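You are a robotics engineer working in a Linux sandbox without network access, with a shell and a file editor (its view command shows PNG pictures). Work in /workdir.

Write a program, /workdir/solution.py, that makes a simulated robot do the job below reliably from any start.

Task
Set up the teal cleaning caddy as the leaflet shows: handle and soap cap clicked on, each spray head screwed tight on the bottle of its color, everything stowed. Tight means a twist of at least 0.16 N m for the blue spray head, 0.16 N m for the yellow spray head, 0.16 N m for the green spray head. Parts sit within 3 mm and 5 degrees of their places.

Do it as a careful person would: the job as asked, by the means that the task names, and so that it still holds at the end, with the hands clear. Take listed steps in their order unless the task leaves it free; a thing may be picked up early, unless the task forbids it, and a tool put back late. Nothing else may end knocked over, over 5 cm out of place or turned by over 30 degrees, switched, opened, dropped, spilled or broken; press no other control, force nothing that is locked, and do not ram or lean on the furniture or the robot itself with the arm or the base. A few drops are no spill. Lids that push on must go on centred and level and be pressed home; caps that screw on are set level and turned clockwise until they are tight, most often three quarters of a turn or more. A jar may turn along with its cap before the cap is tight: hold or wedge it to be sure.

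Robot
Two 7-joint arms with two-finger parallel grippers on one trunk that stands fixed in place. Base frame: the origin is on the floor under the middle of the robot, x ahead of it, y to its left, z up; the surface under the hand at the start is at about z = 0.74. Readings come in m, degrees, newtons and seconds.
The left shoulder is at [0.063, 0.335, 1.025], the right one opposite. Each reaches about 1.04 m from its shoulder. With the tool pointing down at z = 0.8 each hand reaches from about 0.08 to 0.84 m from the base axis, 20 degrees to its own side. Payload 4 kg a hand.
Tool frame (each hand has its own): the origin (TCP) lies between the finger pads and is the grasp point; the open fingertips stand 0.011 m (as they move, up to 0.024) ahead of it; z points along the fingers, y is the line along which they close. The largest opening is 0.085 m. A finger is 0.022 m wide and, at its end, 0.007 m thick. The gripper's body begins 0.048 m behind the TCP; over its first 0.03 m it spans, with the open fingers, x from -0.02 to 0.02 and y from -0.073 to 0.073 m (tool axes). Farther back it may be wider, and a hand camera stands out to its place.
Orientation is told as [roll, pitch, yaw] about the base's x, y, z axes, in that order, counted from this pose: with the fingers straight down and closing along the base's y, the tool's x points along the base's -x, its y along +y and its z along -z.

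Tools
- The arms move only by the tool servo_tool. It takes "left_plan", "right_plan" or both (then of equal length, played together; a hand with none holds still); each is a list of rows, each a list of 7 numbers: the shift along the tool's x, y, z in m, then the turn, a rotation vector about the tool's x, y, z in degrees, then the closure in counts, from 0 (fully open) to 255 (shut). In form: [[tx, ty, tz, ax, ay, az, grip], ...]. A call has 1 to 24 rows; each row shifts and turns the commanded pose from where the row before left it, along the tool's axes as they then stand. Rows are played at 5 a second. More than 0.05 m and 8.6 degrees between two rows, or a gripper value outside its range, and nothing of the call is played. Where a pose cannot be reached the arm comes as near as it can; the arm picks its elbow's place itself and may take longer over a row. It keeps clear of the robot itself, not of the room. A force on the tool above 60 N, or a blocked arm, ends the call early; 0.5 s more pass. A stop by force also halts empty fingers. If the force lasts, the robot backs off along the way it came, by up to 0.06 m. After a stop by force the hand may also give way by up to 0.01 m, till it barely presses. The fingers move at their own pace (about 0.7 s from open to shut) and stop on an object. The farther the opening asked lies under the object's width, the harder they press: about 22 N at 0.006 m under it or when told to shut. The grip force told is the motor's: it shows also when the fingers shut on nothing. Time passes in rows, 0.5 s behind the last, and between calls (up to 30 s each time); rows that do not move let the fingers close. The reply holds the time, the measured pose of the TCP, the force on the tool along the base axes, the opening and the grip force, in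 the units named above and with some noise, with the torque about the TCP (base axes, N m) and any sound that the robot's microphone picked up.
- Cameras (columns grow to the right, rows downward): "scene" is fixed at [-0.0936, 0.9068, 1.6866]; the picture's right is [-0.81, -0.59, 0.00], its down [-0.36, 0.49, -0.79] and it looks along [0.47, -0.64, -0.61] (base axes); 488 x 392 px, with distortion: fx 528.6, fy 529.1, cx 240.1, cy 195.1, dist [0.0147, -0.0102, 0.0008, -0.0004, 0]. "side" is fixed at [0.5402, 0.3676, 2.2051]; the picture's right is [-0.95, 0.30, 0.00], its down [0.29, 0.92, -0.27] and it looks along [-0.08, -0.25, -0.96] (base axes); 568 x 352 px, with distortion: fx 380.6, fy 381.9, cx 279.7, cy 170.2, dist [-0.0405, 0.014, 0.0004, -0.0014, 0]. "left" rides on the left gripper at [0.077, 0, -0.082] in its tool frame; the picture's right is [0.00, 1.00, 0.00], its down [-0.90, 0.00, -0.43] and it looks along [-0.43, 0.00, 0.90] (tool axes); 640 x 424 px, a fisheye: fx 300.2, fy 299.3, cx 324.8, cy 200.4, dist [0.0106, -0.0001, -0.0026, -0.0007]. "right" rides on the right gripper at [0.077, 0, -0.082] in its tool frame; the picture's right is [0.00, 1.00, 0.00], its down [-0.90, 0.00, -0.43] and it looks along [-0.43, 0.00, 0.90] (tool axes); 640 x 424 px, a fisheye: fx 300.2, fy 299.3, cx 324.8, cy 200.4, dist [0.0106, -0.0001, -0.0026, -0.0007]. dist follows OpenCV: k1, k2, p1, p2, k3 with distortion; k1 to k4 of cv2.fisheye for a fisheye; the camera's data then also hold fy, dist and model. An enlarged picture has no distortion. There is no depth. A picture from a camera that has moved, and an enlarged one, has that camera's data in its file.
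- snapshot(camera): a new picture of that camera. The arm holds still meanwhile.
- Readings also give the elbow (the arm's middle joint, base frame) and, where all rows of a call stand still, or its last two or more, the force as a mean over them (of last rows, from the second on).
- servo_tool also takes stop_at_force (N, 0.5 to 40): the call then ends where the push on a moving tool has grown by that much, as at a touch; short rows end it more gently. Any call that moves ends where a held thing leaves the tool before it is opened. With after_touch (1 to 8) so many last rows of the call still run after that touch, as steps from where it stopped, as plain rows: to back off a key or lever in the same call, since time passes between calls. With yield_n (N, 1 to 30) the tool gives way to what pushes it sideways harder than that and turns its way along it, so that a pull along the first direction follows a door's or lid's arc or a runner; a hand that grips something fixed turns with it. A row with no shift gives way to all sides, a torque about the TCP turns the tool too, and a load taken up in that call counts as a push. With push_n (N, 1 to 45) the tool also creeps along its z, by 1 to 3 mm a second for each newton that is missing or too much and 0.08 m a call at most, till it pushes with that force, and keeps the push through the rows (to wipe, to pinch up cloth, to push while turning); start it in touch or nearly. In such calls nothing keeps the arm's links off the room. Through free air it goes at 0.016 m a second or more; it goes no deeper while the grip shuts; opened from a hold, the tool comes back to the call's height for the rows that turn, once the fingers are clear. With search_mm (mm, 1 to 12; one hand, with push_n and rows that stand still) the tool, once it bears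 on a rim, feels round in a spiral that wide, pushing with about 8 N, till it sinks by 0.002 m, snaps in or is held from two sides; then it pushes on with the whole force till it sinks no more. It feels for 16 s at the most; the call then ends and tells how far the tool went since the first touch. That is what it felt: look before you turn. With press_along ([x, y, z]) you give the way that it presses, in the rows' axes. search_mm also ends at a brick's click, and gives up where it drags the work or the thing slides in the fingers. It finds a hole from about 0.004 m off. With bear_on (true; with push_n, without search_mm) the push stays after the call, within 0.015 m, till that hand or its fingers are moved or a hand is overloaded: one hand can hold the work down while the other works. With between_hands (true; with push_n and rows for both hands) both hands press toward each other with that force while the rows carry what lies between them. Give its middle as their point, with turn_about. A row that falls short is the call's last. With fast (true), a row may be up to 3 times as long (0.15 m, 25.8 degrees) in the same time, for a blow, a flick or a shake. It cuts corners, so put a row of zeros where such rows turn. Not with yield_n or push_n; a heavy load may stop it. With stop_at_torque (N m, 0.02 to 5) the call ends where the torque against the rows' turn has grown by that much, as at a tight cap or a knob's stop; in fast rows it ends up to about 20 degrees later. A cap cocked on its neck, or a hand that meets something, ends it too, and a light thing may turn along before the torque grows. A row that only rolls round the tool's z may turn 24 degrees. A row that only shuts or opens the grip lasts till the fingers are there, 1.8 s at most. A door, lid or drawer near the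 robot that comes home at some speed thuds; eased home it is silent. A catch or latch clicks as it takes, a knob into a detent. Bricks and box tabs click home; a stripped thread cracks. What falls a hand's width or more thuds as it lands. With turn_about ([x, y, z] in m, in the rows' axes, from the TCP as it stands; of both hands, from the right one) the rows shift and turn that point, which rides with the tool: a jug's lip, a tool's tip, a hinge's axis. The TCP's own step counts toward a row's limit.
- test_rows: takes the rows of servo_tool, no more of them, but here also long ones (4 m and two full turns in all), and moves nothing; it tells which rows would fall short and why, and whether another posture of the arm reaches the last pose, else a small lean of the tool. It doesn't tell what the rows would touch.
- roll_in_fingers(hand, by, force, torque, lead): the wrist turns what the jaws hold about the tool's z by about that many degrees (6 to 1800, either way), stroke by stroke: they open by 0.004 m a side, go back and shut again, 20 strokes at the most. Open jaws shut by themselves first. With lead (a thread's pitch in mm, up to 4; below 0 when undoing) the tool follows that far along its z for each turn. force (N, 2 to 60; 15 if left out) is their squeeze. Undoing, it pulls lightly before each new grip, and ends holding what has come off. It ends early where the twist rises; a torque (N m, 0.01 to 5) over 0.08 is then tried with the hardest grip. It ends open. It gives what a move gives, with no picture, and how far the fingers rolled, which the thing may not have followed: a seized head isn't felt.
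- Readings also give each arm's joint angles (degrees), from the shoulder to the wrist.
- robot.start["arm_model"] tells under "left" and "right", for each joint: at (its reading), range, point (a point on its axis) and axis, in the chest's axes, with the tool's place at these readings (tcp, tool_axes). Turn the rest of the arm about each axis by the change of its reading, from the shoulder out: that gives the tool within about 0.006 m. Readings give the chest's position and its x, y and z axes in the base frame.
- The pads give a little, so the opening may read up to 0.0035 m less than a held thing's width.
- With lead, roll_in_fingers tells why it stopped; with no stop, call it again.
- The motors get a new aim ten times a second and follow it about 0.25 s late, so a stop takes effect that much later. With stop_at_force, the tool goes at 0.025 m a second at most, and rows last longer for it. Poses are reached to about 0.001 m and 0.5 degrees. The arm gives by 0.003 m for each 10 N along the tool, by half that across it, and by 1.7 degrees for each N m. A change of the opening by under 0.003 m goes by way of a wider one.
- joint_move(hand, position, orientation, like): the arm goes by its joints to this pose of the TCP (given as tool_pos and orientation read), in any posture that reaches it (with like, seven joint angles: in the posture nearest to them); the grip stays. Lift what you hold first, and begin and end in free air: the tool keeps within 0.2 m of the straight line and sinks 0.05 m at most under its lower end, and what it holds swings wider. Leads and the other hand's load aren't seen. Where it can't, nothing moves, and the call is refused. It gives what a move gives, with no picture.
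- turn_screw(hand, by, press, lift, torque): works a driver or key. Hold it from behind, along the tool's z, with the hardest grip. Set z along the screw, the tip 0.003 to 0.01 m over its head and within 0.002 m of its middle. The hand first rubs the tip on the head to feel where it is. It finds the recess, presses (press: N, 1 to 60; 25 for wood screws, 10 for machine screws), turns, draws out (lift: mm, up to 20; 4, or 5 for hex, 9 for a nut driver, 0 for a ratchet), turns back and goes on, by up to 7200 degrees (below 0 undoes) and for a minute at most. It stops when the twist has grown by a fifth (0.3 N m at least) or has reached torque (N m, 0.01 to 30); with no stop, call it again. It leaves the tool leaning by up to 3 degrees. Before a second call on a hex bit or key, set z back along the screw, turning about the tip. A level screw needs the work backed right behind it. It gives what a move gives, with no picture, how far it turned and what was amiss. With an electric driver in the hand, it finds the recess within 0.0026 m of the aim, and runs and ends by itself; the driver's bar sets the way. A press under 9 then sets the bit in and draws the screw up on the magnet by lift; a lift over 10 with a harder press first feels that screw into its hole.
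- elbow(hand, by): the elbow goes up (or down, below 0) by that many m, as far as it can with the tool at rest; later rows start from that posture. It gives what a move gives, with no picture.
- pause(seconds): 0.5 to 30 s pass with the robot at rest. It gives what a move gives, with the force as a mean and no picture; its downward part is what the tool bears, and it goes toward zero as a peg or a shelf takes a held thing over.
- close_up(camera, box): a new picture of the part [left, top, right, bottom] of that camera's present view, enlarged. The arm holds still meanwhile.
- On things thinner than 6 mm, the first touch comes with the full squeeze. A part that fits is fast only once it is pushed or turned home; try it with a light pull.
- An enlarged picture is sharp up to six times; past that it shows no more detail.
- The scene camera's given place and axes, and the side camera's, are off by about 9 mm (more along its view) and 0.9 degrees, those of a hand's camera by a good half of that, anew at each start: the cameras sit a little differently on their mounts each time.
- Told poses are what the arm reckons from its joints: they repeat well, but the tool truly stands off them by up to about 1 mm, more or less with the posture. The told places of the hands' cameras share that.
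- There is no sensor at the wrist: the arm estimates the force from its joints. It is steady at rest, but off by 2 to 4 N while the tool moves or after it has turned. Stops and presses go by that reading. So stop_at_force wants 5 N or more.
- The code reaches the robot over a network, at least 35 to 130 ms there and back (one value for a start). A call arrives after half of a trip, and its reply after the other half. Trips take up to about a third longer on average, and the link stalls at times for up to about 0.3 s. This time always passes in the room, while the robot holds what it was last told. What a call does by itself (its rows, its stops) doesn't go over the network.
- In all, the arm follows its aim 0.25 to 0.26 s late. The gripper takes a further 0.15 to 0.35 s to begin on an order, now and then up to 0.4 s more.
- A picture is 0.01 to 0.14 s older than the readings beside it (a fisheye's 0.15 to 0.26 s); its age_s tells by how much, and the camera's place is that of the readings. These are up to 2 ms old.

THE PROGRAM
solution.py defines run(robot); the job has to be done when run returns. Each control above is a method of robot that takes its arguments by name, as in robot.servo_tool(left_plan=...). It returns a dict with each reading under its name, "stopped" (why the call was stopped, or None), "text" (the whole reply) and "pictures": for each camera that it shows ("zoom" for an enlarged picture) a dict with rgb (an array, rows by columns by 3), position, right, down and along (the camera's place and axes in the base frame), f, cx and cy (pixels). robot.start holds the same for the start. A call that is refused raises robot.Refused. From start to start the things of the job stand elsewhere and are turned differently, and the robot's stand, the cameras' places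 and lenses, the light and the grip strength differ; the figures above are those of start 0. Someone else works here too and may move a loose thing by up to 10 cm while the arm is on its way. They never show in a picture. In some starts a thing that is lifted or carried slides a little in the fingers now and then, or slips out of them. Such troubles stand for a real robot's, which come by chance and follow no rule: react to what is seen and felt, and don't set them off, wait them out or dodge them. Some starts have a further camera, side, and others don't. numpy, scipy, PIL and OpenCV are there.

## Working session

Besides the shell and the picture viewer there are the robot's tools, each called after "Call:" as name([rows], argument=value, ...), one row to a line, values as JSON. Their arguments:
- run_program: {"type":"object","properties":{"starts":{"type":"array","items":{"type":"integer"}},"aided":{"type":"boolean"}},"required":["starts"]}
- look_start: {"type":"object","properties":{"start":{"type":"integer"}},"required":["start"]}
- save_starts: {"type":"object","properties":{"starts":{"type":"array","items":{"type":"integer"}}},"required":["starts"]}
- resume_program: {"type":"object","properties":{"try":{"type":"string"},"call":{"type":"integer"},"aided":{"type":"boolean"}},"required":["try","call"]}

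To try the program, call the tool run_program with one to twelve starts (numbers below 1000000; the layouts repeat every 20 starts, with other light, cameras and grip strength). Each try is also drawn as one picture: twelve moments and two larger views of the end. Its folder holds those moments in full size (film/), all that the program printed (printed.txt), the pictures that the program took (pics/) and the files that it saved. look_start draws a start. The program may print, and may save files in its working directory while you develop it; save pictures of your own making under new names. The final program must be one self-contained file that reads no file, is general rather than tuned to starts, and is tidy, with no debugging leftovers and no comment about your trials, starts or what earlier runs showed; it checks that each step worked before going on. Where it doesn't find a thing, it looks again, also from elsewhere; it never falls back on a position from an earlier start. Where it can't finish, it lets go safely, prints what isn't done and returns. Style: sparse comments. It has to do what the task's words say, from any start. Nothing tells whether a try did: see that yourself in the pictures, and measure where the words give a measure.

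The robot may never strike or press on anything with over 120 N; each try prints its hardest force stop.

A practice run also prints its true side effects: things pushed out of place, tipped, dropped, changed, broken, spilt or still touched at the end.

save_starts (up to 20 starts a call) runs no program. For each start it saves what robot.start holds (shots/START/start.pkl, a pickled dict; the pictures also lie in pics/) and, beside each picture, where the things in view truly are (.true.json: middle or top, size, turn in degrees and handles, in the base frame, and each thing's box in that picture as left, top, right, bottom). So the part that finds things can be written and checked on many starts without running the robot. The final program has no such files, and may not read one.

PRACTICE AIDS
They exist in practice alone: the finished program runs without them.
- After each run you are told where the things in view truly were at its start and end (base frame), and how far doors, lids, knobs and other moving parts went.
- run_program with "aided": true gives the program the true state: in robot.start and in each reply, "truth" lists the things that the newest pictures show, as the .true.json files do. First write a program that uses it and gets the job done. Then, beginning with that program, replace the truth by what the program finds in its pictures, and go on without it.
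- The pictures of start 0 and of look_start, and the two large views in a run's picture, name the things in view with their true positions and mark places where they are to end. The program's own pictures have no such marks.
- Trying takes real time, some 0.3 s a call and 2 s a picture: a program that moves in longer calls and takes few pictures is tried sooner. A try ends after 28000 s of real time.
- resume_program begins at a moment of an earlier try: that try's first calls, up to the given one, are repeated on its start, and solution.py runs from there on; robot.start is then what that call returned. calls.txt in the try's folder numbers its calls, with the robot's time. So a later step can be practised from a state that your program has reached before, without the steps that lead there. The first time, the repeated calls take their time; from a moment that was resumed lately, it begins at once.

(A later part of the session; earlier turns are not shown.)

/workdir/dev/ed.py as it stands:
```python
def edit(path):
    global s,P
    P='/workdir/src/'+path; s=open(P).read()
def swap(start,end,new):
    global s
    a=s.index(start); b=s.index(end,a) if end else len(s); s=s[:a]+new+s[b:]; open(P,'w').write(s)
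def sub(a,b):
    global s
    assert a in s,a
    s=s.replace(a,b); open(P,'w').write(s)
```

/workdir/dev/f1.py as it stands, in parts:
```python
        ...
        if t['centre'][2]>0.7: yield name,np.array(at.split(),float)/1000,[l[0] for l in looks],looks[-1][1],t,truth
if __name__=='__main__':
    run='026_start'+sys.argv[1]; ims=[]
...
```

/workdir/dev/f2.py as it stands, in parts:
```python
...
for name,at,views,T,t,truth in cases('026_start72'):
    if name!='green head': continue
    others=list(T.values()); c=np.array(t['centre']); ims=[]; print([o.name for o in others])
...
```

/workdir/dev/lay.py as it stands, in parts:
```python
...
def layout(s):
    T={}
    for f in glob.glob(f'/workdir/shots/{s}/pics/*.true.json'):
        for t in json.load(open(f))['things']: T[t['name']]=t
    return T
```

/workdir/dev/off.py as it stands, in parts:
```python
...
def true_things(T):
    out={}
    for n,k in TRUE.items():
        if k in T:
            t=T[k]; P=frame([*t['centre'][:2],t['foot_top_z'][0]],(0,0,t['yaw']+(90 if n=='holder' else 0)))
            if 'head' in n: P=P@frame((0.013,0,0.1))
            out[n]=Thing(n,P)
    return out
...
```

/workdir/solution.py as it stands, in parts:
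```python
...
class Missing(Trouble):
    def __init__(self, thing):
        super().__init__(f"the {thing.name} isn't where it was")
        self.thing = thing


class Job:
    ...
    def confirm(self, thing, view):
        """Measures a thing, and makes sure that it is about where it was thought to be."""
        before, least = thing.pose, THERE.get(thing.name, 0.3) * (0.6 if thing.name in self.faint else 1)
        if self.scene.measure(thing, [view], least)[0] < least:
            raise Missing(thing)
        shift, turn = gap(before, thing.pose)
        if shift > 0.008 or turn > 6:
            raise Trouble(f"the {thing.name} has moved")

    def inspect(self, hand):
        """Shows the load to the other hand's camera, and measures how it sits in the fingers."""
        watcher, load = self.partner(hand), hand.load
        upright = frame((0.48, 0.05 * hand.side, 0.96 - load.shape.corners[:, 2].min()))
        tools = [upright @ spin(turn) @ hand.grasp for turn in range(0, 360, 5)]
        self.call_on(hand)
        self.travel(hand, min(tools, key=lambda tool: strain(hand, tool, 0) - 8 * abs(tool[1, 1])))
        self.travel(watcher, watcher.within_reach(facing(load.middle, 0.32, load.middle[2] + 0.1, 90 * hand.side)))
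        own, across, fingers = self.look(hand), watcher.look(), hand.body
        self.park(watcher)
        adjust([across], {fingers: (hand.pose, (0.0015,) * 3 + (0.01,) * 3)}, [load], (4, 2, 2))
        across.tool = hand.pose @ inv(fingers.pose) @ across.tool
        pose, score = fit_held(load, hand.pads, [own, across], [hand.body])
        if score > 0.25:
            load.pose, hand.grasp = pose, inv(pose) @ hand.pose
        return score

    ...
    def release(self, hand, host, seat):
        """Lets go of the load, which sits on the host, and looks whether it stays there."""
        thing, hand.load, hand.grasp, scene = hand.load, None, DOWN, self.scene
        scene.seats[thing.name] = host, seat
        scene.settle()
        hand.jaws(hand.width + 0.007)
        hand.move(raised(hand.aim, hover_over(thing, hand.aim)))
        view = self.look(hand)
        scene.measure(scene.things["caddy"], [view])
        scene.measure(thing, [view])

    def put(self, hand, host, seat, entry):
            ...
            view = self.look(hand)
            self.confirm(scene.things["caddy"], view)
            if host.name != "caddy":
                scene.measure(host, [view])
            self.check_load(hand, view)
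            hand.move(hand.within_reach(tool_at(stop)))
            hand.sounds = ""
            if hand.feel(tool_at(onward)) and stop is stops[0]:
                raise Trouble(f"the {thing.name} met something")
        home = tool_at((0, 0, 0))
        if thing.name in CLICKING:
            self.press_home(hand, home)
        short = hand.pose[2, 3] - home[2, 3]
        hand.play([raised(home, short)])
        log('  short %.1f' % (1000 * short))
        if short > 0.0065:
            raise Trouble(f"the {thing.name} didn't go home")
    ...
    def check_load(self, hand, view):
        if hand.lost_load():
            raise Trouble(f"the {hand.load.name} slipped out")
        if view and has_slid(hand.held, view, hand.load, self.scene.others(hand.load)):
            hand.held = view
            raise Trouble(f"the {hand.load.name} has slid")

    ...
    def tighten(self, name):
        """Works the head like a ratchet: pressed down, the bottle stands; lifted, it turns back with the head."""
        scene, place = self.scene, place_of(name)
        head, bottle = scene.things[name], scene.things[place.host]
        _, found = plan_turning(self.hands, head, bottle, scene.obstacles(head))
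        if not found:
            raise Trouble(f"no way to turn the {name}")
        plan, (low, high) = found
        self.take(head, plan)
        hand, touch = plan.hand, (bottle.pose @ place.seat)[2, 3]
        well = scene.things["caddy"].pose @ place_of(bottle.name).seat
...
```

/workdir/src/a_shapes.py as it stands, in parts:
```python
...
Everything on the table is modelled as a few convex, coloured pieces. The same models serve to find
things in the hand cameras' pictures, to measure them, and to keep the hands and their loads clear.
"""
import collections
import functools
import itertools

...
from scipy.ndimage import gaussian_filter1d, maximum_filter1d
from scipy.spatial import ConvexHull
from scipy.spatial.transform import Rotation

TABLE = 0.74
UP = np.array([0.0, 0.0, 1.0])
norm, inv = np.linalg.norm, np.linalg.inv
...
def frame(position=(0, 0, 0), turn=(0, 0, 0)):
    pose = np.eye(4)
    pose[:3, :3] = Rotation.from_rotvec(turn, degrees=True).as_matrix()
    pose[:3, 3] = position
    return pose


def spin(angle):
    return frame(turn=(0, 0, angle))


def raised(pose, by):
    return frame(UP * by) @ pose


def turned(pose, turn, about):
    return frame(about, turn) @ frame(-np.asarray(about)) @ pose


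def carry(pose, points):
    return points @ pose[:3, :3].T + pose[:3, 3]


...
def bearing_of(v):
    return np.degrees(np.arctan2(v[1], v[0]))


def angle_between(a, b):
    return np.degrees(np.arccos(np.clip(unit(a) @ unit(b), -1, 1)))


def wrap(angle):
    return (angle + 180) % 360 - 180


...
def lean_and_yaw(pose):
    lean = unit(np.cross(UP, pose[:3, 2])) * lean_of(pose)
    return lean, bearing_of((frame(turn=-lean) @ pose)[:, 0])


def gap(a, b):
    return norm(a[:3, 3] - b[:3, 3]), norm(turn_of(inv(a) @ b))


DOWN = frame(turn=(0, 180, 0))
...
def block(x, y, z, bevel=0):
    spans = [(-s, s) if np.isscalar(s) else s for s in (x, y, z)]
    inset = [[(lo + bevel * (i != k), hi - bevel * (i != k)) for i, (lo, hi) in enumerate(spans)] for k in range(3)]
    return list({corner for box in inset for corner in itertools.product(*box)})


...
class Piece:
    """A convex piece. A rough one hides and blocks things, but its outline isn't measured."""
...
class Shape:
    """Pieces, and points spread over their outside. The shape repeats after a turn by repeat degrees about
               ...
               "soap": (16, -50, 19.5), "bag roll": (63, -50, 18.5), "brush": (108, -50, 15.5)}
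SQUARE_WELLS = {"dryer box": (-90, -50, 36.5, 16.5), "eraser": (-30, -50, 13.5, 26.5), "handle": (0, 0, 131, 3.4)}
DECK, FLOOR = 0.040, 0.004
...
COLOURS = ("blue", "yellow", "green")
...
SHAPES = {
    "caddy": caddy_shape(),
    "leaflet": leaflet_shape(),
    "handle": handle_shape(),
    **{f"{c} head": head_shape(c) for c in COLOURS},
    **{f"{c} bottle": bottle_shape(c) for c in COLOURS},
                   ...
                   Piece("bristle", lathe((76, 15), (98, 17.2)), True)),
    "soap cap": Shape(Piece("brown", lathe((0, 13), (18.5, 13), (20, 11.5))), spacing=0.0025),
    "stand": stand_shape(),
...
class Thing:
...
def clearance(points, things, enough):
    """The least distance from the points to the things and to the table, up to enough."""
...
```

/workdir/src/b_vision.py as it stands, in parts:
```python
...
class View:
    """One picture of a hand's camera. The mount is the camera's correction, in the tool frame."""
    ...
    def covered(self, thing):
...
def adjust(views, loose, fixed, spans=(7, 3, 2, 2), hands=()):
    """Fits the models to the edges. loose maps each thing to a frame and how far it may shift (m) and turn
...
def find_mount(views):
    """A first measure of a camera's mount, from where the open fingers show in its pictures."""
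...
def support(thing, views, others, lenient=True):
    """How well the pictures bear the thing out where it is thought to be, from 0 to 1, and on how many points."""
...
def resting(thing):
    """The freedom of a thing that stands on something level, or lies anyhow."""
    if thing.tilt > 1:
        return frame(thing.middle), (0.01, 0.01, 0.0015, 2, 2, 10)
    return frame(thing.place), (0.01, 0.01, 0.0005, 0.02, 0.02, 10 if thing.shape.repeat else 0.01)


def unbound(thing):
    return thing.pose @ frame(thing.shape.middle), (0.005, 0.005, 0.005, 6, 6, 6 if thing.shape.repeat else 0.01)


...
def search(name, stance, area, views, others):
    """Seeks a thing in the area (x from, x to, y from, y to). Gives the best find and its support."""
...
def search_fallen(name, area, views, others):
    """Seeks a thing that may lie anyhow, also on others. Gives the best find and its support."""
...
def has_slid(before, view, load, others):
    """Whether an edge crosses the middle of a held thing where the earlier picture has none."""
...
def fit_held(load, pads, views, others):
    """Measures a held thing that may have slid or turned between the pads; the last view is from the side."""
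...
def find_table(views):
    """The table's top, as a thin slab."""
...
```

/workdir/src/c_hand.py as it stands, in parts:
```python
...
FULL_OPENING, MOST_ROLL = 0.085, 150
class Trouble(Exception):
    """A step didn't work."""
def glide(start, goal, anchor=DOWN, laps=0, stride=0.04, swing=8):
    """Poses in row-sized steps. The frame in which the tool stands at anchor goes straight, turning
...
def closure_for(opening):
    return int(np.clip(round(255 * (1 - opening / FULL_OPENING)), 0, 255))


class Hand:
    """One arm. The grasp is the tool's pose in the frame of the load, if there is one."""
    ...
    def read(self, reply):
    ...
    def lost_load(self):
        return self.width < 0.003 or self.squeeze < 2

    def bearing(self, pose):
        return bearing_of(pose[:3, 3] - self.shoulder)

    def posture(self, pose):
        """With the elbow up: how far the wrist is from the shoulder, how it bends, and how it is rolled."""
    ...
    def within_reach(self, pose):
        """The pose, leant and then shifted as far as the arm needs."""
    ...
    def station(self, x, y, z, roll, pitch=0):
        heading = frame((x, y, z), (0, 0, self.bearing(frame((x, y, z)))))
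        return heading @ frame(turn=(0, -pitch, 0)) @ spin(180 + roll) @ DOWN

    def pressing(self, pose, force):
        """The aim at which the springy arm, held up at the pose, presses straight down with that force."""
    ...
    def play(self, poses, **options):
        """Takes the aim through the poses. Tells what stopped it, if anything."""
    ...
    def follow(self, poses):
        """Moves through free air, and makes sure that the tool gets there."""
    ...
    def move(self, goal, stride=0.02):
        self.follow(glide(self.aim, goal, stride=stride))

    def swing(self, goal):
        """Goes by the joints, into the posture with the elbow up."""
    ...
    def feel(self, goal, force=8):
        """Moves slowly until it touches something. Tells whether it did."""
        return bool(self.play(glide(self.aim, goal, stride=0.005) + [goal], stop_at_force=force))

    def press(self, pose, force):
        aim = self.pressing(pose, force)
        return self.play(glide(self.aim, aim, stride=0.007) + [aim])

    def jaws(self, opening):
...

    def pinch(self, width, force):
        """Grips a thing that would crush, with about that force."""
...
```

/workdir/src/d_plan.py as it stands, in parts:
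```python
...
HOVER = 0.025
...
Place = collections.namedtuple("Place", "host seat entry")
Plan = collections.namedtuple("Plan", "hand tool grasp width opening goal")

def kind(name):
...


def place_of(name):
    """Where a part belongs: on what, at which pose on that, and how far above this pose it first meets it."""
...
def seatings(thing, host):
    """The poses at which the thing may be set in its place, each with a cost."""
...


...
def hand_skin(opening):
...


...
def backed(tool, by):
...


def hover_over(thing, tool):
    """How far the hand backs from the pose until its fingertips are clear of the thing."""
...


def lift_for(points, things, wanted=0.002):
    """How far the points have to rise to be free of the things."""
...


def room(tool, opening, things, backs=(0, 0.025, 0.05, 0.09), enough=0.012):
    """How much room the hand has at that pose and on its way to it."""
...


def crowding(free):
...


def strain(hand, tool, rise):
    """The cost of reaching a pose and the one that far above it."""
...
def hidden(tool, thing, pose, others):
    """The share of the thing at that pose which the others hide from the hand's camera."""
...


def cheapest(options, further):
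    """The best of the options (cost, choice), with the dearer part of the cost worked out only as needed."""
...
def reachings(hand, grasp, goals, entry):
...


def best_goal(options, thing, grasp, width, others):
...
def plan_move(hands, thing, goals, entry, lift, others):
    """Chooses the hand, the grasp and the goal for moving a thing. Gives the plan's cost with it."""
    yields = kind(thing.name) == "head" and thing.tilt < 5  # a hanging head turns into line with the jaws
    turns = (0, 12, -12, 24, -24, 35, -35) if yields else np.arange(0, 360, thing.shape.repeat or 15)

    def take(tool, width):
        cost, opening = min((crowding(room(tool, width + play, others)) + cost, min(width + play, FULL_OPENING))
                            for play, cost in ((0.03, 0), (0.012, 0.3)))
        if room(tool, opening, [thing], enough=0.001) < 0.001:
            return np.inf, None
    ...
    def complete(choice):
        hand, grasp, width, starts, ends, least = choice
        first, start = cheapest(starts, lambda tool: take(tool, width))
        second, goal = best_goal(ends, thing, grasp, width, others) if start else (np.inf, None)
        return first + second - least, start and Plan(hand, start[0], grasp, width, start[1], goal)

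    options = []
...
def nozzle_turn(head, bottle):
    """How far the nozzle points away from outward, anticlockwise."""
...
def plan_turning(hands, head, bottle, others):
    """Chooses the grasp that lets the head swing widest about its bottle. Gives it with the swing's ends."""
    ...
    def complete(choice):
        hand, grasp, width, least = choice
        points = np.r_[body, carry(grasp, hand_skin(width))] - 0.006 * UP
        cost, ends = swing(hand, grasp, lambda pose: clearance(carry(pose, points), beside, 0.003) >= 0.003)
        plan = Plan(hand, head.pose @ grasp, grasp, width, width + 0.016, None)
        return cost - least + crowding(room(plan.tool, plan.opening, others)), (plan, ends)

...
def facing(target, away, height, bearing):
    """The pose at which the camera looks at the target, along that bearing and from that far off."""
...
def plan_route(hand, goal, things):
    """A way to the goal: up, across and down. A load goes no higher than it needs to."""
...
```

```bash
cd /workdir && cat > src/e_scene.py <<'EOF'


# ---------------------------------------------------------------- what is known of the table

PARTS = ("handle", *[f"{c} {part}" for part in ("bottle", "head") for c in COLOURS], "dryer box", "eraser", "soap",
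         "soap cap", "bag roll", "brush")
SEARCH_ORDER = ("caddy", "handle", *[f"{c} {part}" for part in ("head", "bottle") for c in COLOURS], "dryer box",
                "soap", "bag roll", "brush", "leaflet", "eraser", "soap cap")
CLICKING = ("handle", "soap cap")
THREAD_PITCH, THREAD_DEPTH = 0.003, 0.006
FOUND, THERE = {"soap cap": 0.45}, {"caddy": 0.42}


def usual_stance(name):
    return frame(UP * (TABLE + {"head": 0.12, "handle": 0.006}.get(kind(name), 0)))


def around(spot, reach):
    return spot[0] - reach, spot[0] + reach, spot[1] - reach, spot[1] + reach


def likeliest(thing):
    """Of the poses that look alike, the one that is likeliest or easiest to handle."""
    pose, middle = thing.pose, thing.middle
    if thing.name == "eraser" and pose[:3, 2] @ (-0.5, 0, 1) < 0 or thing.name == "soap cap" and thing.tilt > 150:
        pose = pose @ turned(np.eye(4), (180, 0, 0), thing.shape.middle)
    lean, _ = lean_and_yaw(pose)
    if norm(lean) < 3:
        return turned(pose, -lean, middle)
    return pose if thing.shape.repeat else pose @ spin(bearing_of(pose[2]))


class Scene:
    """Seats hold, for each part that is in its place, its host and its pose on that. Parts that have
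    clicked or are screwed tight are fast. Of lost things the place isn't known."""

    def __init__(self, views):
        self.table = find_table(views)
        (near, right), (far, left) = self.table.shape.corners[:, :2].min(0), self.table.shape.corners[:, :2].max(0)
        self.area = near, far, right, left
        walls = [block((-500, 1500), (1000 * right - 200, 1000 * right - 80), (0, 2000)),
                 block((1000 * far + 20, 1000 * far + 200), 1500, (0, 2000))]
        self.walls = Thing("walls", np.eye(4), Shape(*[Piece("any", w, True) for w in walls], spacing=0.5))
        self.things = {name: Thing(name, np.eye(4)) for name in SHAPES}
        self.seats, self.racked, self.fast, self.lost = {}, {}, set(), set(SHAPES)
        for view in views:
            self.bound(view)

    def bound(self, view):
        view.off_table = ~view.covered(self.table)
        return view

    def others(self, *but):
        gone = [thing for name in self.lost for thing in (self.things[name], *self.riders(self.things[name]))]
        return [thing for thing in self.things.values() if thing not in (*but, *gone)]

    def obstacles(self, *but):
        return self.others(*but) + [self.walls]

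    def riders(self, host):
        direct = [self.things[name] for name, (on, _) in self.seats.items() if on is host]
        return direct + [rider for thing in direct for rider in self.riders(thing)]

    def seat(self, thing, host, seat):
        self.seats[thing.name] = host, seat
        self.shift(thing, host.pose @ seat)

    def shift(self, thing, pose):
        """Moves a thing with all that sits on it."""
        for rider in self.riders(thing):
            rider.pose = pose @ inv(thing.pose) @ rider.pose
        thing.pose = pose
        if thing.name in self.seats:
            host = self.seats[thing.name][0]
            self.seats[thing.name] = host, inv(host.pose) @ pose

    def add_racks(self):
        """Places the stand and the holder by the parts that they hold."""
        heads = [thing for thing in self.others() if kind(thing.name) == "head"]
        racks = {"holder": ([self.things["handle"]], raised(self.things["handle"].pose, -0.006))}
        if len(heads) > 1:
            middle, along = np.mean([head.place for head in heads], axis=0), heads[-1].place - heads[0].place
            racks["stand"] = heads, frame((*middle[:2], TABLE), (0, 0, bearing_of(along) + 90))
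        for name, (parts, pose) in racks.items():
            self.things[name].pose = pose
            self.lost.discard(name)
            self.racked.update({part.name: (self.things[name], inv(part.pose) @ pose) for part in parts})

    def note(self, thing, pose):
        """Takes in where a thing was found, and whether that is its place."""
        name = thing.name
        self.lost.discard(name)
        self.seats.pop(name, None)
        self.shift(thing, pose)
        if name in self.racked and thing.tilt < 1 and abs(thing.place[2] - usual_stance(name)[2, 3]) < 0.003:
            rack, beneath = self.racked[name]
            rack.pose = pose @ beneath
        if name in PARTS:
            place, screws = place_of(name), kind(name) == "head"
            off = inv(self.things[place.host].pose @ place.seat) @ pose
            (x, y, height), yaw = off[:3, 3], bearing_of(off[:, 0]) * bool(thing.shape.repeat)
            square = thing.shape.repeat != 180 or abs(off[1, 0]) < 0.12
            if np.hypot(x, y) < 0.005 and -0.01 < height < (0.008 if name in CLICKING else 0.005) and thing.tilt < 6 and square:
                self.seat(thing, self.things[place.host], place.seat @ frame((x, y, height * screws), (0, 0, yaw)))
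            if name not in self.seats or height > 0.0025 - THREAD_DEPTH * screws:
                self.fast.discard(name)

    def seek(self, name, area, views, anyhow=False):
        """Seeks a thing that stands as usual; with anyhow, also where it was, in its place, or fallen."""
        thing = self.things[name]
        self.lost.add(name)
        others, finds = self.others(), []
        if anyhow and name in PARTS:
            place = place_of(name)
            for pose in (thing.pose, self.things[place.host].pose @ place.seat)[thing.tilt > 1:]:
                twin = Thing(name, pose)
                adjust(views, {twin: resting(twin)}, others)
                finds.append((twin, support(twin, views, others)[0] + 0.06))
        if max((score for _, score in finds), default=0) < 0.55:
            finds.append(search(name, usual_stance(name), area, views, others))
            if anyhow and name in PARTS:
                fallen, score = search_fallen(name, area, views, others)
                finds.append((fallen and Thing(name, likeliest(fallen)), score - 0.05))
        found, score = max(finds, key=lambda find: find[1])
        if score >= FOUND.get(name, 0.36):
            self.note(thing, found.pose)
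        return name not in self.lost

    def measure(self, thing, views, least=0.4):
        """Measures a thing where it was last seen. Gives its support, and on how many points."""
        twin, others = Thing(thing.name, thing.pose), self.others(thing)
        adjust(views, {twin: resting(twin)}, others)
        score, count = support(twin, views, others)
        if score >= least:
            self.shift(thing, twin.pose)
        return score, count

    def review(self, views, loads):
        """Measures all that shows. What ought to show and doesn't is lost; what sits badly isn't in place."""
        for thing in self.others(*loads):
            if thing.name == "caddy" or thing.name in PARTS and not self.riders(thing):
                score, count = self.measure(thing, views)
                if count > 100 and score < 0.22:
                    self.lost.add(thing.name)
                elif count > 100 and thing.name in self.seats:
                    twin, others = Thing(thing.name, thing.pose), self.others(thing)
                    adjust(views, {twin: unbound(twin)}, others)
                    if support(twin, views, others)[0] > max(score + 0.12, 0.45):
                        self.note(thing, twin.pose)

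    def clearings(self, thing):
        """Poses in which a thing may be left on the table, each with a cost: best standing, else lying
        with its top toward the robot."""
        near, far, right, left = self.area
        others = self.others(thing)
        taken = cKDTree(np.concatenate([carry(other.pose, other.shape.skin)[:, :2] for other in others]))
        leans = [(90, 0, 0), (-90, 0, 0)] + [(0, 90, 0), (0, 0, 0)] * (kind(thing.name) not in ("head", "handle"))
        goals = []
        for side in (-0.3, 0, 0.3):
            spots = np.array(list(itertools.product(np.arange(near + 0.08, far - 0.1, 0.02), side + np.arange(-0.14, 0.15, 0.02))))
            free = np.minimum(taken.query(spots)[0], np.minimum(spots[:, 1] - right, left - spots[:, 1]))
            costs = 25 * np.maximum(thing.shape.radius + 0.05 - free, 0) + 4 * abs(spots[:, 0] - 0.5)
            for lean, yaw in itertools.product(leans, range(0, 360, 20)):
                pose = frame((*spots[costs.argmin()], 0), (0, 0, yaw)) @ frame(turn=lean) @ frame(-thing.shape.middle)
                pose = raised(pose, TABLE - carry(pose, thing.shape.corners)[:, 2].min())
                if clearance(carry(raised(pose, 0.01), thing.shape.skin), others, 0.008) >= 0.008:
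                    goals.append((costs.min() + any(lean) * (6 + 3 * pose[0, 2]), pose))
        return goals
EOF
cat > /tmp/e1.py <<'EOF'
exec(open('/workdir/dev/ed.py').read())
edit('a_shapes.py')
sub("import ConvexHull\n","import ConvexHull, cKDTree\n")
edit('d_plan.py')
sub('"hand tool grasp width opening goal"','"hand tool grasp width opening"')
sub('''        second, goal = best_goal(ends, thing, grasp, width, others) if start else (np.inf, None)
        return first + second - least, start and Plan(hand, start[0], grasp, width, start[1], goal)
''','''        if not start:
            return np.inf, None
        return first + best_goal(ends, thing, grasp, width, others)[0] - least, Plan(hand, start[0], grasp, width, start[1])
''')
sub("width + 0.016, None)","width + 0.016)")
sub("Chooses the hand, the grasp and the goal for moving a thing. Gives the plan's cost with it.","Chooses the hand and the grasp that take a thing best to one of the goals. Gives the cost with them.")
EOF
python3 /tmp/e1.py; cat > src/f_job.py <<'EOF'


# ---------------------------------------------------------------- the job

STATIONS = ((0.38, 0.38, 1.13, 130, 0), (0.62, 0.2, 1.13, 130, 12), (0.6, 0.3, 1.12, 20, 0))
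NUDGES = [np.zeros(3)] + [0.0018 * spin(bearing)[:3, 0] for bearing in (90, 270, 30, 210, 150, 330)]
LIGHT_PUSH, FIRM_PUSH, TWIST = 10, 40, 0.18
MOST_TRIES = 7


class Missing(Trouble):
    def __init__(self, thing):
        super().__init__(f"the {thing.name} isn't where it was")
        self.thing = thing


class Job:
    def __init__(self, robot):
        self.robot, self.scene = robot, None
        self.hands = [Hand(robot, name) for name in ("left", "right")]
        self.busy, self.faint, self.checked = None, set(), False

    # ---- getting about

    def partner(self, hand):
        return self.hands[hand is self.hands[0]]

    def obstacles(self, hand):
        return self.scene.obstacles(hand.load) + [self.partner(hand).body]

    def travel(self, hand, goal):
        hand.follow(plan_route(hand, hand.within_reach(goal), self.obstacles(hand)))

    def park(self, hand):
        goal = hand.station(0.42, 0.52 if hand.side > 0 else max(self.scene.area[2] + 0.07, -0.52), 1.15, 0)
        self.travel(hand, goal)
        if abs(hand.joints[2]) > 30:
            hand.swing(goal)
        if hand is self.busy:
            self.busy = None

    def call_on(self, hand):
        if self.busy and (self.busy is not hand or abs(hand.joints[2]) > 60):
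            self.park(self.busy)
        self.busy = hand

    # ---- looking

    def look(self, hand):
        return self.scene.bound(hand.look())

    def survey(self):
        views = []
        for hand in self.hands:
            own, way = [View(self.robot.start["pictures"][hand.name], hand)], np.copysign(1, hand.roll)
            for x, y, z, roll, pitch in STATIONS:
                hand.swing(hand.station(x, hand.side * y, z, way * roll, pitch))
                own.append(hand.look())
            find_mount(own)
            views += own
        scene = self.scene = Scene(views)
        caddy = scene.things["caddy"]
        for hand in self.hands:
            hand.swing(hand.station(0.42, 0.45 * hand.side, 1.15, 0))
        for name in SEARCH_ORDER:
            if not scene.seek(name, scene.area, views):
                views += self.look_all_over()
                scene.seek(name, scene.area, views, anyhow=True)
            if name == "caddy" and name not in scene.lost:
                adjust(views, {caddy: resting(caddy)}, [], (3, 2, 2), self.hands)
                scene.seek(name, around(caddy.place, 0.015), views)
            if name == "green head":
                scene.add_racks()

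    def look_around(self, spot, count):
        """Views of a spot on the table from different sides, taken by a hand that is free."""
        target, things, taken, views = np.r_[spot[:2], TABLE + 0.04], self.scene.obstacles(), [], []
        marker = Thing("soap cap", frame(target))
        screens = [thing for thing in things if thing.name != "caddy"]

        def further(choice):
            free = room(choice[1], FULL_OPENING, things, (0,), 0.05)
            return crowding(free - 0.038) + 2 * hidden(choice[1], marker, marker.pose, screens), choice

        for _ in range(count):
            options = []
            for hand, away, bearing in itertools.product(self.hands, (0.16, 0.26, 0.4, 0.55), range(0, 360, 15)):
                tool = facing(target, away, 1.14, bearing)
                alike = sum(max(0, 1 - abs(wrap(bearing - other)) / 80) for other in taken)
                cost = strain(hand, tool, 0) + 3 * away + 4 * alike + 0.7 * (hand is not self.busy) + 4 * bool(hand.load)
                options.append((cost, (hand, tool, bearing)))
            _, choice = cheapest(options, further)
            if not choice:
                raise Trouble("no way to get a look")
            hand, tool, bearing = choice
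            self.call_on(hand)
            self.travel(hand, tool)
            taken.append(bearing)
            views.append(self.look(hand))
        return views

    def look_all_over(self):
        return [view for y in (-0.38, 0, 0.38) for view in self.look_around(np.array([0.55, y]), 2)]

    def find(self, thing):
        """Seeks a thing that isn't where it was, and all else that has moved: nearby first, then all over."""
        scene, spot, given_up = self.scene, thing.middle, self.scene.lost - {thing.name}
        scene.lost.add(thing.name)
        views = self.look_around(spot, 3)
        scene.review(views, [hand.load for hand in self.hands])
        for area in (around(spot, 0.22), scene.area):
            sought = [scene.things[name] for name in SEARCH_ORDER if name in scene.lost - given_up]
            if sought and area is scene.area:
                views += self.look_all_over()
            for other in sought:
                if scene.seek(other.name, area, views, anyhow=True) and other.tilt > 1:
                    scene.seek(other.name, around(other.middle, 0.1), self.look_around(other.middle, 4), anyhow=True)
        if norm(thing.middle - spot) < 0.003:
            self.faint.add(thing.name)

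    def confirm(self, thing, view):
        """Measures a thing, and makes sure that it is about where it was thought to be."""
        before, least = thing.middle, THERE.get(thing.name, 0.3) * (0.6 if thing.name in self.faint else 1)
        if self.scene.measure(thing, [view], least)[0] < least:
            raise Missing(thing)
        if norm(thing.middle - before) > 0.008:
            raise Trouble(f"the {thing.name} has moved")

    def inspect(self, hand):
        """Shows the load to the other hand's camera, and measures how it sits in the fingers."""
        watcher, load = self.partner(hand), hand.load
        upright = frame((0.48, 0.05 * hand.side, 0.96 - load.shape.corners[:, 2].min()))
        tools = [pose @ spin(turn) @ hand.grasp for turn in range(0, 360, 5) for pose in (upright, raised(upright, -0.03))]
        tools.append(hand.station(0.48, 0.05 * hand.side, 1.12, 30))
        self.call_on(hand)
        self.travel(hand, min(tools, key=lambda tool: strain(hand, tool, 0) - 8 * abs(tool[1, 1]) + 12 * (tool is tools[-1])))
        self.travel(watcher, facing(load.middle, 0.32, load.middle[2] + 0.1, 90 * hand.side))
        hand.held, across, fingers = self.look(hand), watcher.look(), hand.body
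        self.park(watcher)
        self.check_load(hand)
        adjust([across], {fingers: (hand.pose, (0.0015,) * 3 + (0.01,) * 3)}, [load], (4, 2, 2))
        across.tool = hand.pose @ inv(fingers.pose) @ across.tool
        pose, score = fit_held(load, hand.pads, [hand.held, across], [hand.body])
        if score > 0.25:
            load.pose, hand.grasp = pose, inv(pose) @ hand.pose
        return score

    def check_load(self, hand, view=None):
        if hand.lost_load():
            raise Trouble(f"the {hand.load.name} slipped out")
        if view and has_slid(hand.held, view, hand.load, self.scene.others(hand.load)):
            raise Trouble(f"the {hand.load.name} has slid")

    # ---- taking and putting

    def take(self, thing, plan):
        if not plan:
            raise Trouble(f"no way to take the {thing.name}")
        hand, grasp, back = plan.hand, inv(thing.pose) @ plan.tool, hover_over(thing, plan.tool)
        self.call_on(hand)
        hand.closure = closure_for(plan.opening)
        self.travel(hand, backed(plan.tool, back))
        self.confirm(thing, self.look(hand))
        hand.play([hand.within_reach(backed(thing.pose @ grasp, back))])
        if hand.feel(thing.pose @ grasp, 10):
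            raise Missing(thing)
        hand.follow([thing.pose @ grasp])
        self.confirm(thing, self.look(hand))
        if gap(thing.pose @ grasp, hand.aim)[0] > 0.0015:
            hand.move(thing.pose @ grasp)
        hand.pinch(plan.width, 12) if thing.name == "dryer box" else hand.jaws(0)
        if abs(hand.width - plan.width) > 0.004:
            raise Missing(thing)
        off = carry(inv(hand.pose), (thing.pose @ grasp)[:3, 3]) * (1, 0, 1)
        hand.load, hand.grasp, self.checked = thing, plan.grasp @ frame(-off), False
        thing.pose = hand.pose @ inv(hand.grasp)
        self.scene.seats.pop(thing.name, None)
        self.scene.racked.pop(thing.name, None)
        return hand

    def pick_up(self, thing):
        """Takes a thing so that it can go to its place, or else so that it can be set down better."""
        scene, place = self.scene, place_of(thing.name)
        others = scene.obstacles(thing)
        lift = max(0.02, lift_for(carry(thing.pose, thing.shape.skin), others) + 0.008)
        _, plan = plan_move(self.hands, thing, seatings(thing, scene.things[place.host]), place.entry, lift, others)
        hand = self.take(thing, plan or plan_move(self.hands, thing, scene.clearings(thing), HOVER, lift, others)[1])
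        hand.held = self.look(hand)
        hand.move(raised(hand.aim, lift))
        return hand

    def goal_for(self, hand, goals, entry):
        options = reachings(hand, hand.grasp, goals, entry)
        return best_goal(options, hand.load, hand.grasp, hand.width, self.scene.obstacles(hand.load))[1]

    def let_go(self, hand):
        thing, hand.load, hand.grasp = hand.load, None, DOWN
        hand.jaws(hand.width + 0.007)
        hand.move(hand.within_reach(backed(hand.aim, hover_over(thing, hand.aim))))

    def release(self, hand, host, seat):
        """Lets go of the load, which sits on the host, and looks whether it stays there."""
        thing, scene = hand.load, self.scene
        scene.seat(thing, host, seat)
        self.let_go(hand)
        view = self.look(hand)
        scene.measure(scene.things["caddy"], [view])
        for bottle in scene.riders(scene.things["caddy"]):
            if kind(bottle.name) == "bottle" and bottle is not thing and not scene.riders(bottle):
                scene.measure(bottle, [view], 0.45)
        score, count = scene.measure(thing, [view])
        if count > 40 and score < 0.25:
            raise Missing(thing)

    def set_aside(self, hand):
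        thing, goal = hand.load, self.goal_for(hand, self.scene.clearings(hand.load), HOVER)
        if goal is None:
            raise Trouble(f"no room to set the {thing.name} down")
        self.call_on(hand)
        self.travel(hand, raised(goal @ hand.grasp, HOVER))
        self.lower(hand)
        self.find(thing)

    def lower(self, hand):
        """Lowers the load until it touches, and leaves it there."""
        hand.feel(raised(hand.aim, TABLE - 0.008 - carry(hand.load.pose, hand.load.shape.corners)[:, 2].min()))
        hand.play([hand.pose])
        self.let_go(hand)

    def put(self, hand, host, seat, entry):
        thing, scene, screws = hand.load, self.scene, kind(hand.load.name) == "head"
        over, near = ((0.006, 0, entry + 0.012), UP * 0.016) if screws else (UP * (entry + HOVER), UP * (entry + 0.006))
        inside = 0.0065 if screws else min(0.015, entry - 0.0025)

        def tool_at(stop):
            return host.pose @ seat @ frame(stop) @ hand.grasp

        def aim_at(stop):
            view = self.look(hand)
            self.confirm(scene.things["caddy"], view)
            if host.name != "caddy":
                scene.measure(host, [view])
            self.check_load(hand, view)
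            hand.move(hand.within_reach(tool_at(stop)))

        self.call_on(hand)
        self.travel(hand, tool_at(over))
        aim_at(over)
        if hand.feel(tool_at(near)) and gap(hand.pose, tool_at(near))[0] > 0.01 * screws:
            raise Trouble(f"the {thing.name} met something")
        hand.follow([hand.aim])
        aim_at(near)
        for nudge in NUDGES:
            home = frame(host.pose[:3, :3] @ nudge) @ tool_at((0, 0, 0))
            if nudge.any():
                hand.follow([raised(hand.pose, 0.004), raised(home, hand.pose[2, 3] - home[2, 3] + 0.004)])
            hand.feel(raised(home, -0.003))
            if hand.height_over(home) < inside:
                break
        else:
            if not screws:  # a head may have caught its thread, and would lift the bottle
                raise Trouble(f"the {thing.name} didn't go in")
        if thing.name in CLICKING:
            self.press_home(hand, home)
        hand.play([raised(home, hand.height_over(home))])
        self.release(hand, host, seat if thing.shape.repeat else place_of(thing.name).seat)

    def press_home(self, hand, home):
        for force in (10, 20, 32):
            if "snap" not in hand.sounds:
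                hand.press(raised(home, hand.height_over(home)), force)
        if "snap" in hand.sounds:
            self.scene.fast.add(hand.load.name)

    # ---- the steps

    def fit(self, name):
        scene, place = self.scene, place_of(name)
        thing, host = scene.things[name], scene.things[place.host]
        hand = next((hand for hand in self.hands if hand.load is thing), None)
        in_doubt = hand or thing.tilt > 5
        hand = hand or self.pick_up(thing)
        if in_doubt:
            self.inspect(hand)
        goal = self.goal_for(hand, seatings(thing, host), place.entry)
        if goal is None:
            self.set_aside(hand)
        else:
            self.put(hand, host, inv(host.pose) @ goal, place.entry)

    def click(self, name):
        """Presses a part that sits in its place. One that bears the hardest push without sinking is home."""
        scene, thing = self.scene, self.scene.things[name]
        host, seat = scene.seats[name]
        hand = self.take(thing, plan_move(self.hands, thing, seatings(thing, host), 0, 0, scene.obstacles(thing))[1])
        self.press_home(hand, hand.aim)
        hand.play([hand.pose])
        scene.fast.add(name)
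        self.release(hand, host, seat)

    def stroke(self, hand, axis, start, end, force, **options):
        """Turns the head about the axis, bearing down on it. Tells whether the twist stopped it."""
        turns = np.linspace(start, end, int(abs(end - start) / (15 if options.get("fast") else 3)) + 2)
        sinking = THREAD_PITCH / 360 * (0 < force < FIRM_PUSH)
        poses = [hand.pressing(raised(axis, sinking * (turn - start)) @ spin(turn) @ hand.grasp, force) for turn in turns]
        if gap(hand.aim, poses[0])[0] > 0.001:
            poses = glide(hand.aim, poses[0], stride=0.008) + poses
        stopped = hand.play(poses + poses[-1:], **options)
        self.check_load(hand)
        return "torque" in (stopped or "")

    def tighten(self, name):
        """Works the head like a ratchet: pressed down, the bottle stands; lifted, it turns back with the head.
        The head is tight when it has sunk by the thread's depth and bears the twist."""
        scene, place = self.scene, place_of(name)
        head, bottle = scene.things[name], scene.things[place.host]
        plan, (low, high) = plan_turning(self.hands, head, bottle, scene.obstacles(head))[1] or (None, (0, 0))
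        hand, touch = self.take(head, plan), (bottle.pose @ place.seat)[2, 3]
        well = scene.things["caddy"].pose @ place_of(bottle.name).seat
        last = np.clip(0, low, max(low, high - 45))

        def turn(end, force=0, rise=0.0, **options):
            axis = raised(bottle.pose, head.place[2] - bottle.place[2] + rise) @ spin(-90)
            return self.stroke(hand, axis, nozzle_turn(head, bottle), end, force, **options)

        def wind_to(end):
            height = head.place[2]
            scene.shift(bottle, well)
            turn(end, rise=0.004, fast=True)
            head.pose = raised(head.pose, height - head.place[2])

        turn(high, fast=True)
        owed, push, tight = 840, FIRM_PUSH, False
        for _ in range(40):
            depth, now = touch - head.place[2], nozzle_turn(head, bottle)
            if owed <= 0:
                wind_to(min(high, last + 45))
                turn(nozzle_turn(head, bottle), push)
                tight = turn(last, push, stop_at_torque=TWIST) and depth > 0.8 * THREAD_DEPTH
                owed, push = 150, push + 2
                if tight or push > FIRM_PUSH + 8:
                    break
            elif now - low < min(45, (high - low) / 2):
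                wind_to(high)
            else:
                end = max(low, now - max(owed, 30))
                turn(end, LIGHT_PUSH if owed > 400 and depth < THREAD_DEPTH / 2 else push, fast=True)
                owed -= now - end + 1
        turn(last, FIRM_PUSH, fast=True)
        turn(last)
        if tight:
            scene.fast.add(name)
        self.release(hand, bottle, raised(place.seat, max(head.place[2] - touch, -THREAD_DEPTH)) @ spin(last - 90))

    def check(self, name):
        """Looks the finished caddy over from all sides."""
        self.scene.review(self.look_around(self.scene.things[name].place, 4), [])
        self.checked = True

    def search_for(self, name):
        self.find(self.scene.things[name])

    def steps_left(self):
        scene = self.scene
        for name in ("caddy", *PARTS):
            if name in scene.lost:
                yield self.search_for, name
            elif name == "caddy":
                continue
            elif name not in scene.seats:
                yield self.fit, name
            elif name not in scene.fast and (name in CLICKING or kind(name) == "head"):
                yield self.click if name in CLICKING else self.tighten, name
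        if not self.checked:
            yield self.check, "caddy"

    def can_begin(self, step, name):
        if step in (self.search_for, self.check):
            return True
        host = place_of(name).host
        return not {"caddy", host} & self.scene.lost and (host == "caddy" or host in self.scene.seats)

    def recover(self, step, trouble):
        """Gets the hand free, and seeks what has gone missing."""
        hand = self.busy
        if hand:
            hand.aim, thing = hand.pose, hand.load
            if thing and (hand.lost_load() or step != self.fit):
                hand.load, hand.grasp, trouble = None, DOWN, Missing(thing)
            if hand.load:
                points = np.r_[carry(thing.pose, thing.shape.skin), carry(hand.pose, hand_skin(hand.width))]
                hand.move(hand.within_reach(raised(hand.pose, lift_for(points, self.obstacles(hand), 0.015))))
            else:
                if hand.squeeze > 3:
                    hand.jaws(hand.width + 0.012)
                if room(hand.pose, hand.width, self.obstacles(hand), (0,), 0.06) < 0.06:
                    hand.move(hand.within_reach(backed(hand.pose, 0.06)))
        if isinstance(trouble, Missing):
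            self.find(trouble.thing)

    def empty_hands(self, but=None):
        for hand in self.hands:
            if hand.load and hand.load.name != but:
                with contextlib.suppress(Trouble):
                    self.set_aside(hand)
                if hand.load:
                    self.lower(hand)

    def work(self):
        tries = collections.Counter()

        def open_to(step):
            return tries[step] < (3 if step[0] in (self.search_for, self.tighten) else MOST_TRIES) and self.can_begin(*step)

        while step := next(filter(open_to, self.steps_left()), None):
            tries[step] += 1
            try:
                self.empty_hands(but=step[1])
                step[0](step[1])
            except Trouble as trouble:
                with contextlib.suppress(Trouble):
                    self.recover(step[0], trouble)
            for hand in self.hands:
                if "pop" in hand.sounds:
                    self.scene.fast -= set(CLICKING)
                hand.sounds = ""

    def run(self):
        try:
            self.survey()
            self.work()
            self.empty_hands()
            for hand in self.hands:
                self.park(hand)
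        except Trouble as trouble:
            print(f"Stopped: {trouble}.")
        left = [name for _, name in self.steps_left() if name != "caddy"] if self.scene else PARTS
        print(f"Not done: {', '.join(left)}." if left else "The caddy is set up.")


def run(robot):
    Job(robot).run()
EOF
cat > /tmp/e1.py <<'EOF'
exec(open('/workdir/dev/ed.py').read())
edit('a_shapes.py')
sub("import collections\n","import collections\nimport contextlib\n")
edit('c_hand.py')
sub('''    def bearing(self, pose):''','''    def height_over(self, pose):
        return self.pose[2, 3] - pose[2, 3]

    def bearing(self, pose):''')
edit('f_job.py')
sub("hand.pose[2, 3] - home[2, 3] + 0.004","hand.height_over(home) + 0.004")
EOF
python3 /tmp/e1.py; cat > dev/p1.py <<'EOF'
from off import *
np.set_printoptions(linewidth=200,suppress=True)
def setup(s):
    st=pickle.load(open(f'/workdir/shots/{s}/start.pkl','rb')); rb=types.SimpleNamespace(start=st)
    return [Hand(rb,n) for n in('left','right')],true_things(layout(s))
def put_hand(h,pose,width,load=None,grasp=DOWN):
    h.pose=h.aim=pose; h.width=width; h.closure=closure_for(width); h.roll=h.posture(pose)[2]; h.load,h.grasp=load,grasp
    if load: load.pose=pose@inv(grasp)
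def route(h,goal,others):
    try: path=plan_route(h,h.within_reach(goal),others)
    except Trouble: return None
    body=hand_skin(h.width)
    if h.load: body=np.r_[body,carry(inv(h.grasp),h.load.shape.skin)]
    rolls=[h.posture(p)[2] for p in path]
    return max(carry(p,body)[:,2].min() for p in path),np.abs(np.diff(rolls)).max()
def seated(t,host):
    pl=place_of(t.name); t.pose=host.pose@frame(UP*.1205)@spin(-90) if 'head' in t.name else host.pose@pl.seat
if __name__=='__main__':
  for s in map(int,sys.argv[1:]):
    hands,T=setup(s); out=[]; t0=time.time()
    for n in PARTS:
        if n not in T: out.append(n+' unknown'); continue
        t=T[n]; pl=place_of(n); host=T[pl.host]; others=[x for x in T.values() if x is not t]
        lift=max(.02,lift_for(carry(t.pose,t.shape.skin),others)+.008); goals=seatings(t,host)
        c,p=plan_move(hands,t,goals,pl.entry,lift,others)
        if not p: out.append('**'+n); seated(t,host); continue
        h=p.hand; pitch=angle_between(p.tool[:3,2],-UP); goal=best_goal(reachings(h,p.grasp,goals,pl.entry),t,p.grasp,p.width,others)[1]
        put_hand(h,h.station(.42,.5*h.side,1.15,0),p.opening); r0=route(h,backed(p.tool,hover_over(t,p.tool)),others+[t])
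        put_hand(h,raised(p.tool,lift),p.width,t,p.grasp); r=route(h,raised(goal,pl.entry+(.012 if 'head' in n else HOVER))@p.grasp,others)
        seated(t,host); h.load=None
        if c>1.5 or not r or not r0 or r[0]>0.97 or r[1]>20: out.append('%s %s%.1f p%.0f w%.0f l%.0f %s%s'%(n[0]+kind(n)[:2],h.name[0],c,pitch,p.width*1000,1000*lift,'h%.2f/%.0f'%r if r else 'NOROUTE','' if r0 else ' NOWAY'))
    print(s,'%.0fs'%(time.time()-t0),' | '.join(out),flush=True)
EOF
cd dev; export OMP_NUM_THREADS=1 OPENBLAS_NUM_THREADS=1; python3 p1.py 0 1 2 3 4 5 6 7 8 9 > /tmp/a.txt 2>&1 & python3 p1.py 10 11 12 13 14 15 16 17 18 19 > /tmp/b.txt 2>&1; wait; cat /tmp/a.txt /tmp/b.txt
```

```text
/workdir/src/a_shapes.py:265: RuntimeWarning: invalid value encountered in sqrt
  return np.sqrt(0.0575 ** 2 - (width / 2 - 0.0055) ** 2) - 0.033
0 24s ghe l1.6 p24 w19 l20 h0.89/7 | eer r3.0 p16 w24 l20 h0.93/11
1 29s ghe l2.4 p32 w19 l112 h0.96/4 | dbo r2.0 p16 w30 l20 h0.96/8 | eer r3.0 p8 w24 l20 h0.93/12
2 34s eer r3.0 p8 w24 l20 h0.83/9
3 31s eer r3.1 p0 w24 l20 h0.96/7
4 33s eer l3.2 p0 w24 l20 h0.93/8
5 27s eer r2.8 p0 w24 l20 h0.93/5 | bbr r2.4 p16 w34 l20 h0.96/8
6 26s ghe l1.5 p16 w19 l20 h0.96/6 | eer r3.2 p8 w24 l20 h0.96/11
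7 26s eer r3.2 p16 w24 l20 h0.96/3
8 24s yhe l1.7 p16 w19 l20 h0.96/7 | ghe l3.7 p34 w80 l20 h0.96/3 | dbo r1.8 p16 w70 l20 h0.96/1 | eer r3.6 p24 w24 l20 h0.96/2
9 30s eer r3.0 p16 w24 l20 h0.96/3
/workdir/src/a_shapes.py:265: RuntimeWarning: invalid value encountered in sqrt
  return np.sqrt(0.0575 ** 2 - (width / 2 - 0.0055) ** 2) - 0.033
10 29s ghe l1.6 p16 w19 l20 h0.89/10 | eer r2.9 p0 w24 l20 h0.96/4 | bbr l1.6 p24 w34 l20 h0.90/10
11 27s dbo r1.5 p8 w30 l20 h0.96/1 | eer r3.3 p8 w24 l20 h0.83/11
12 33s dbo l2.9 p8 w70 l20 h0.96/9 | eer r3.3 p8 w24 l20 h0.93/4
13 22s eer r3.0 p16 w24 l20 h0.83/7
14 29s eer r3.2 p8 w24 l20 h0.83/3
15 28s eer r3.1 p8 w24 l20 h0.83/13
16 27s dbo r3.7 p24 w30 l20 h0.96/12 | **eraser
17 26s ghe l1.8 p24 w19 l112 h0.96/6 | eer r3.2 p8 w24 l20 h0.83/16
18 26s ghe l2.2 p32 w19 l112 h0.96/5 | eer r3.0 p16 w24 l20 h0.96/15
19 28s eer r3.2 p0 w24 l20 h0.96/6
```

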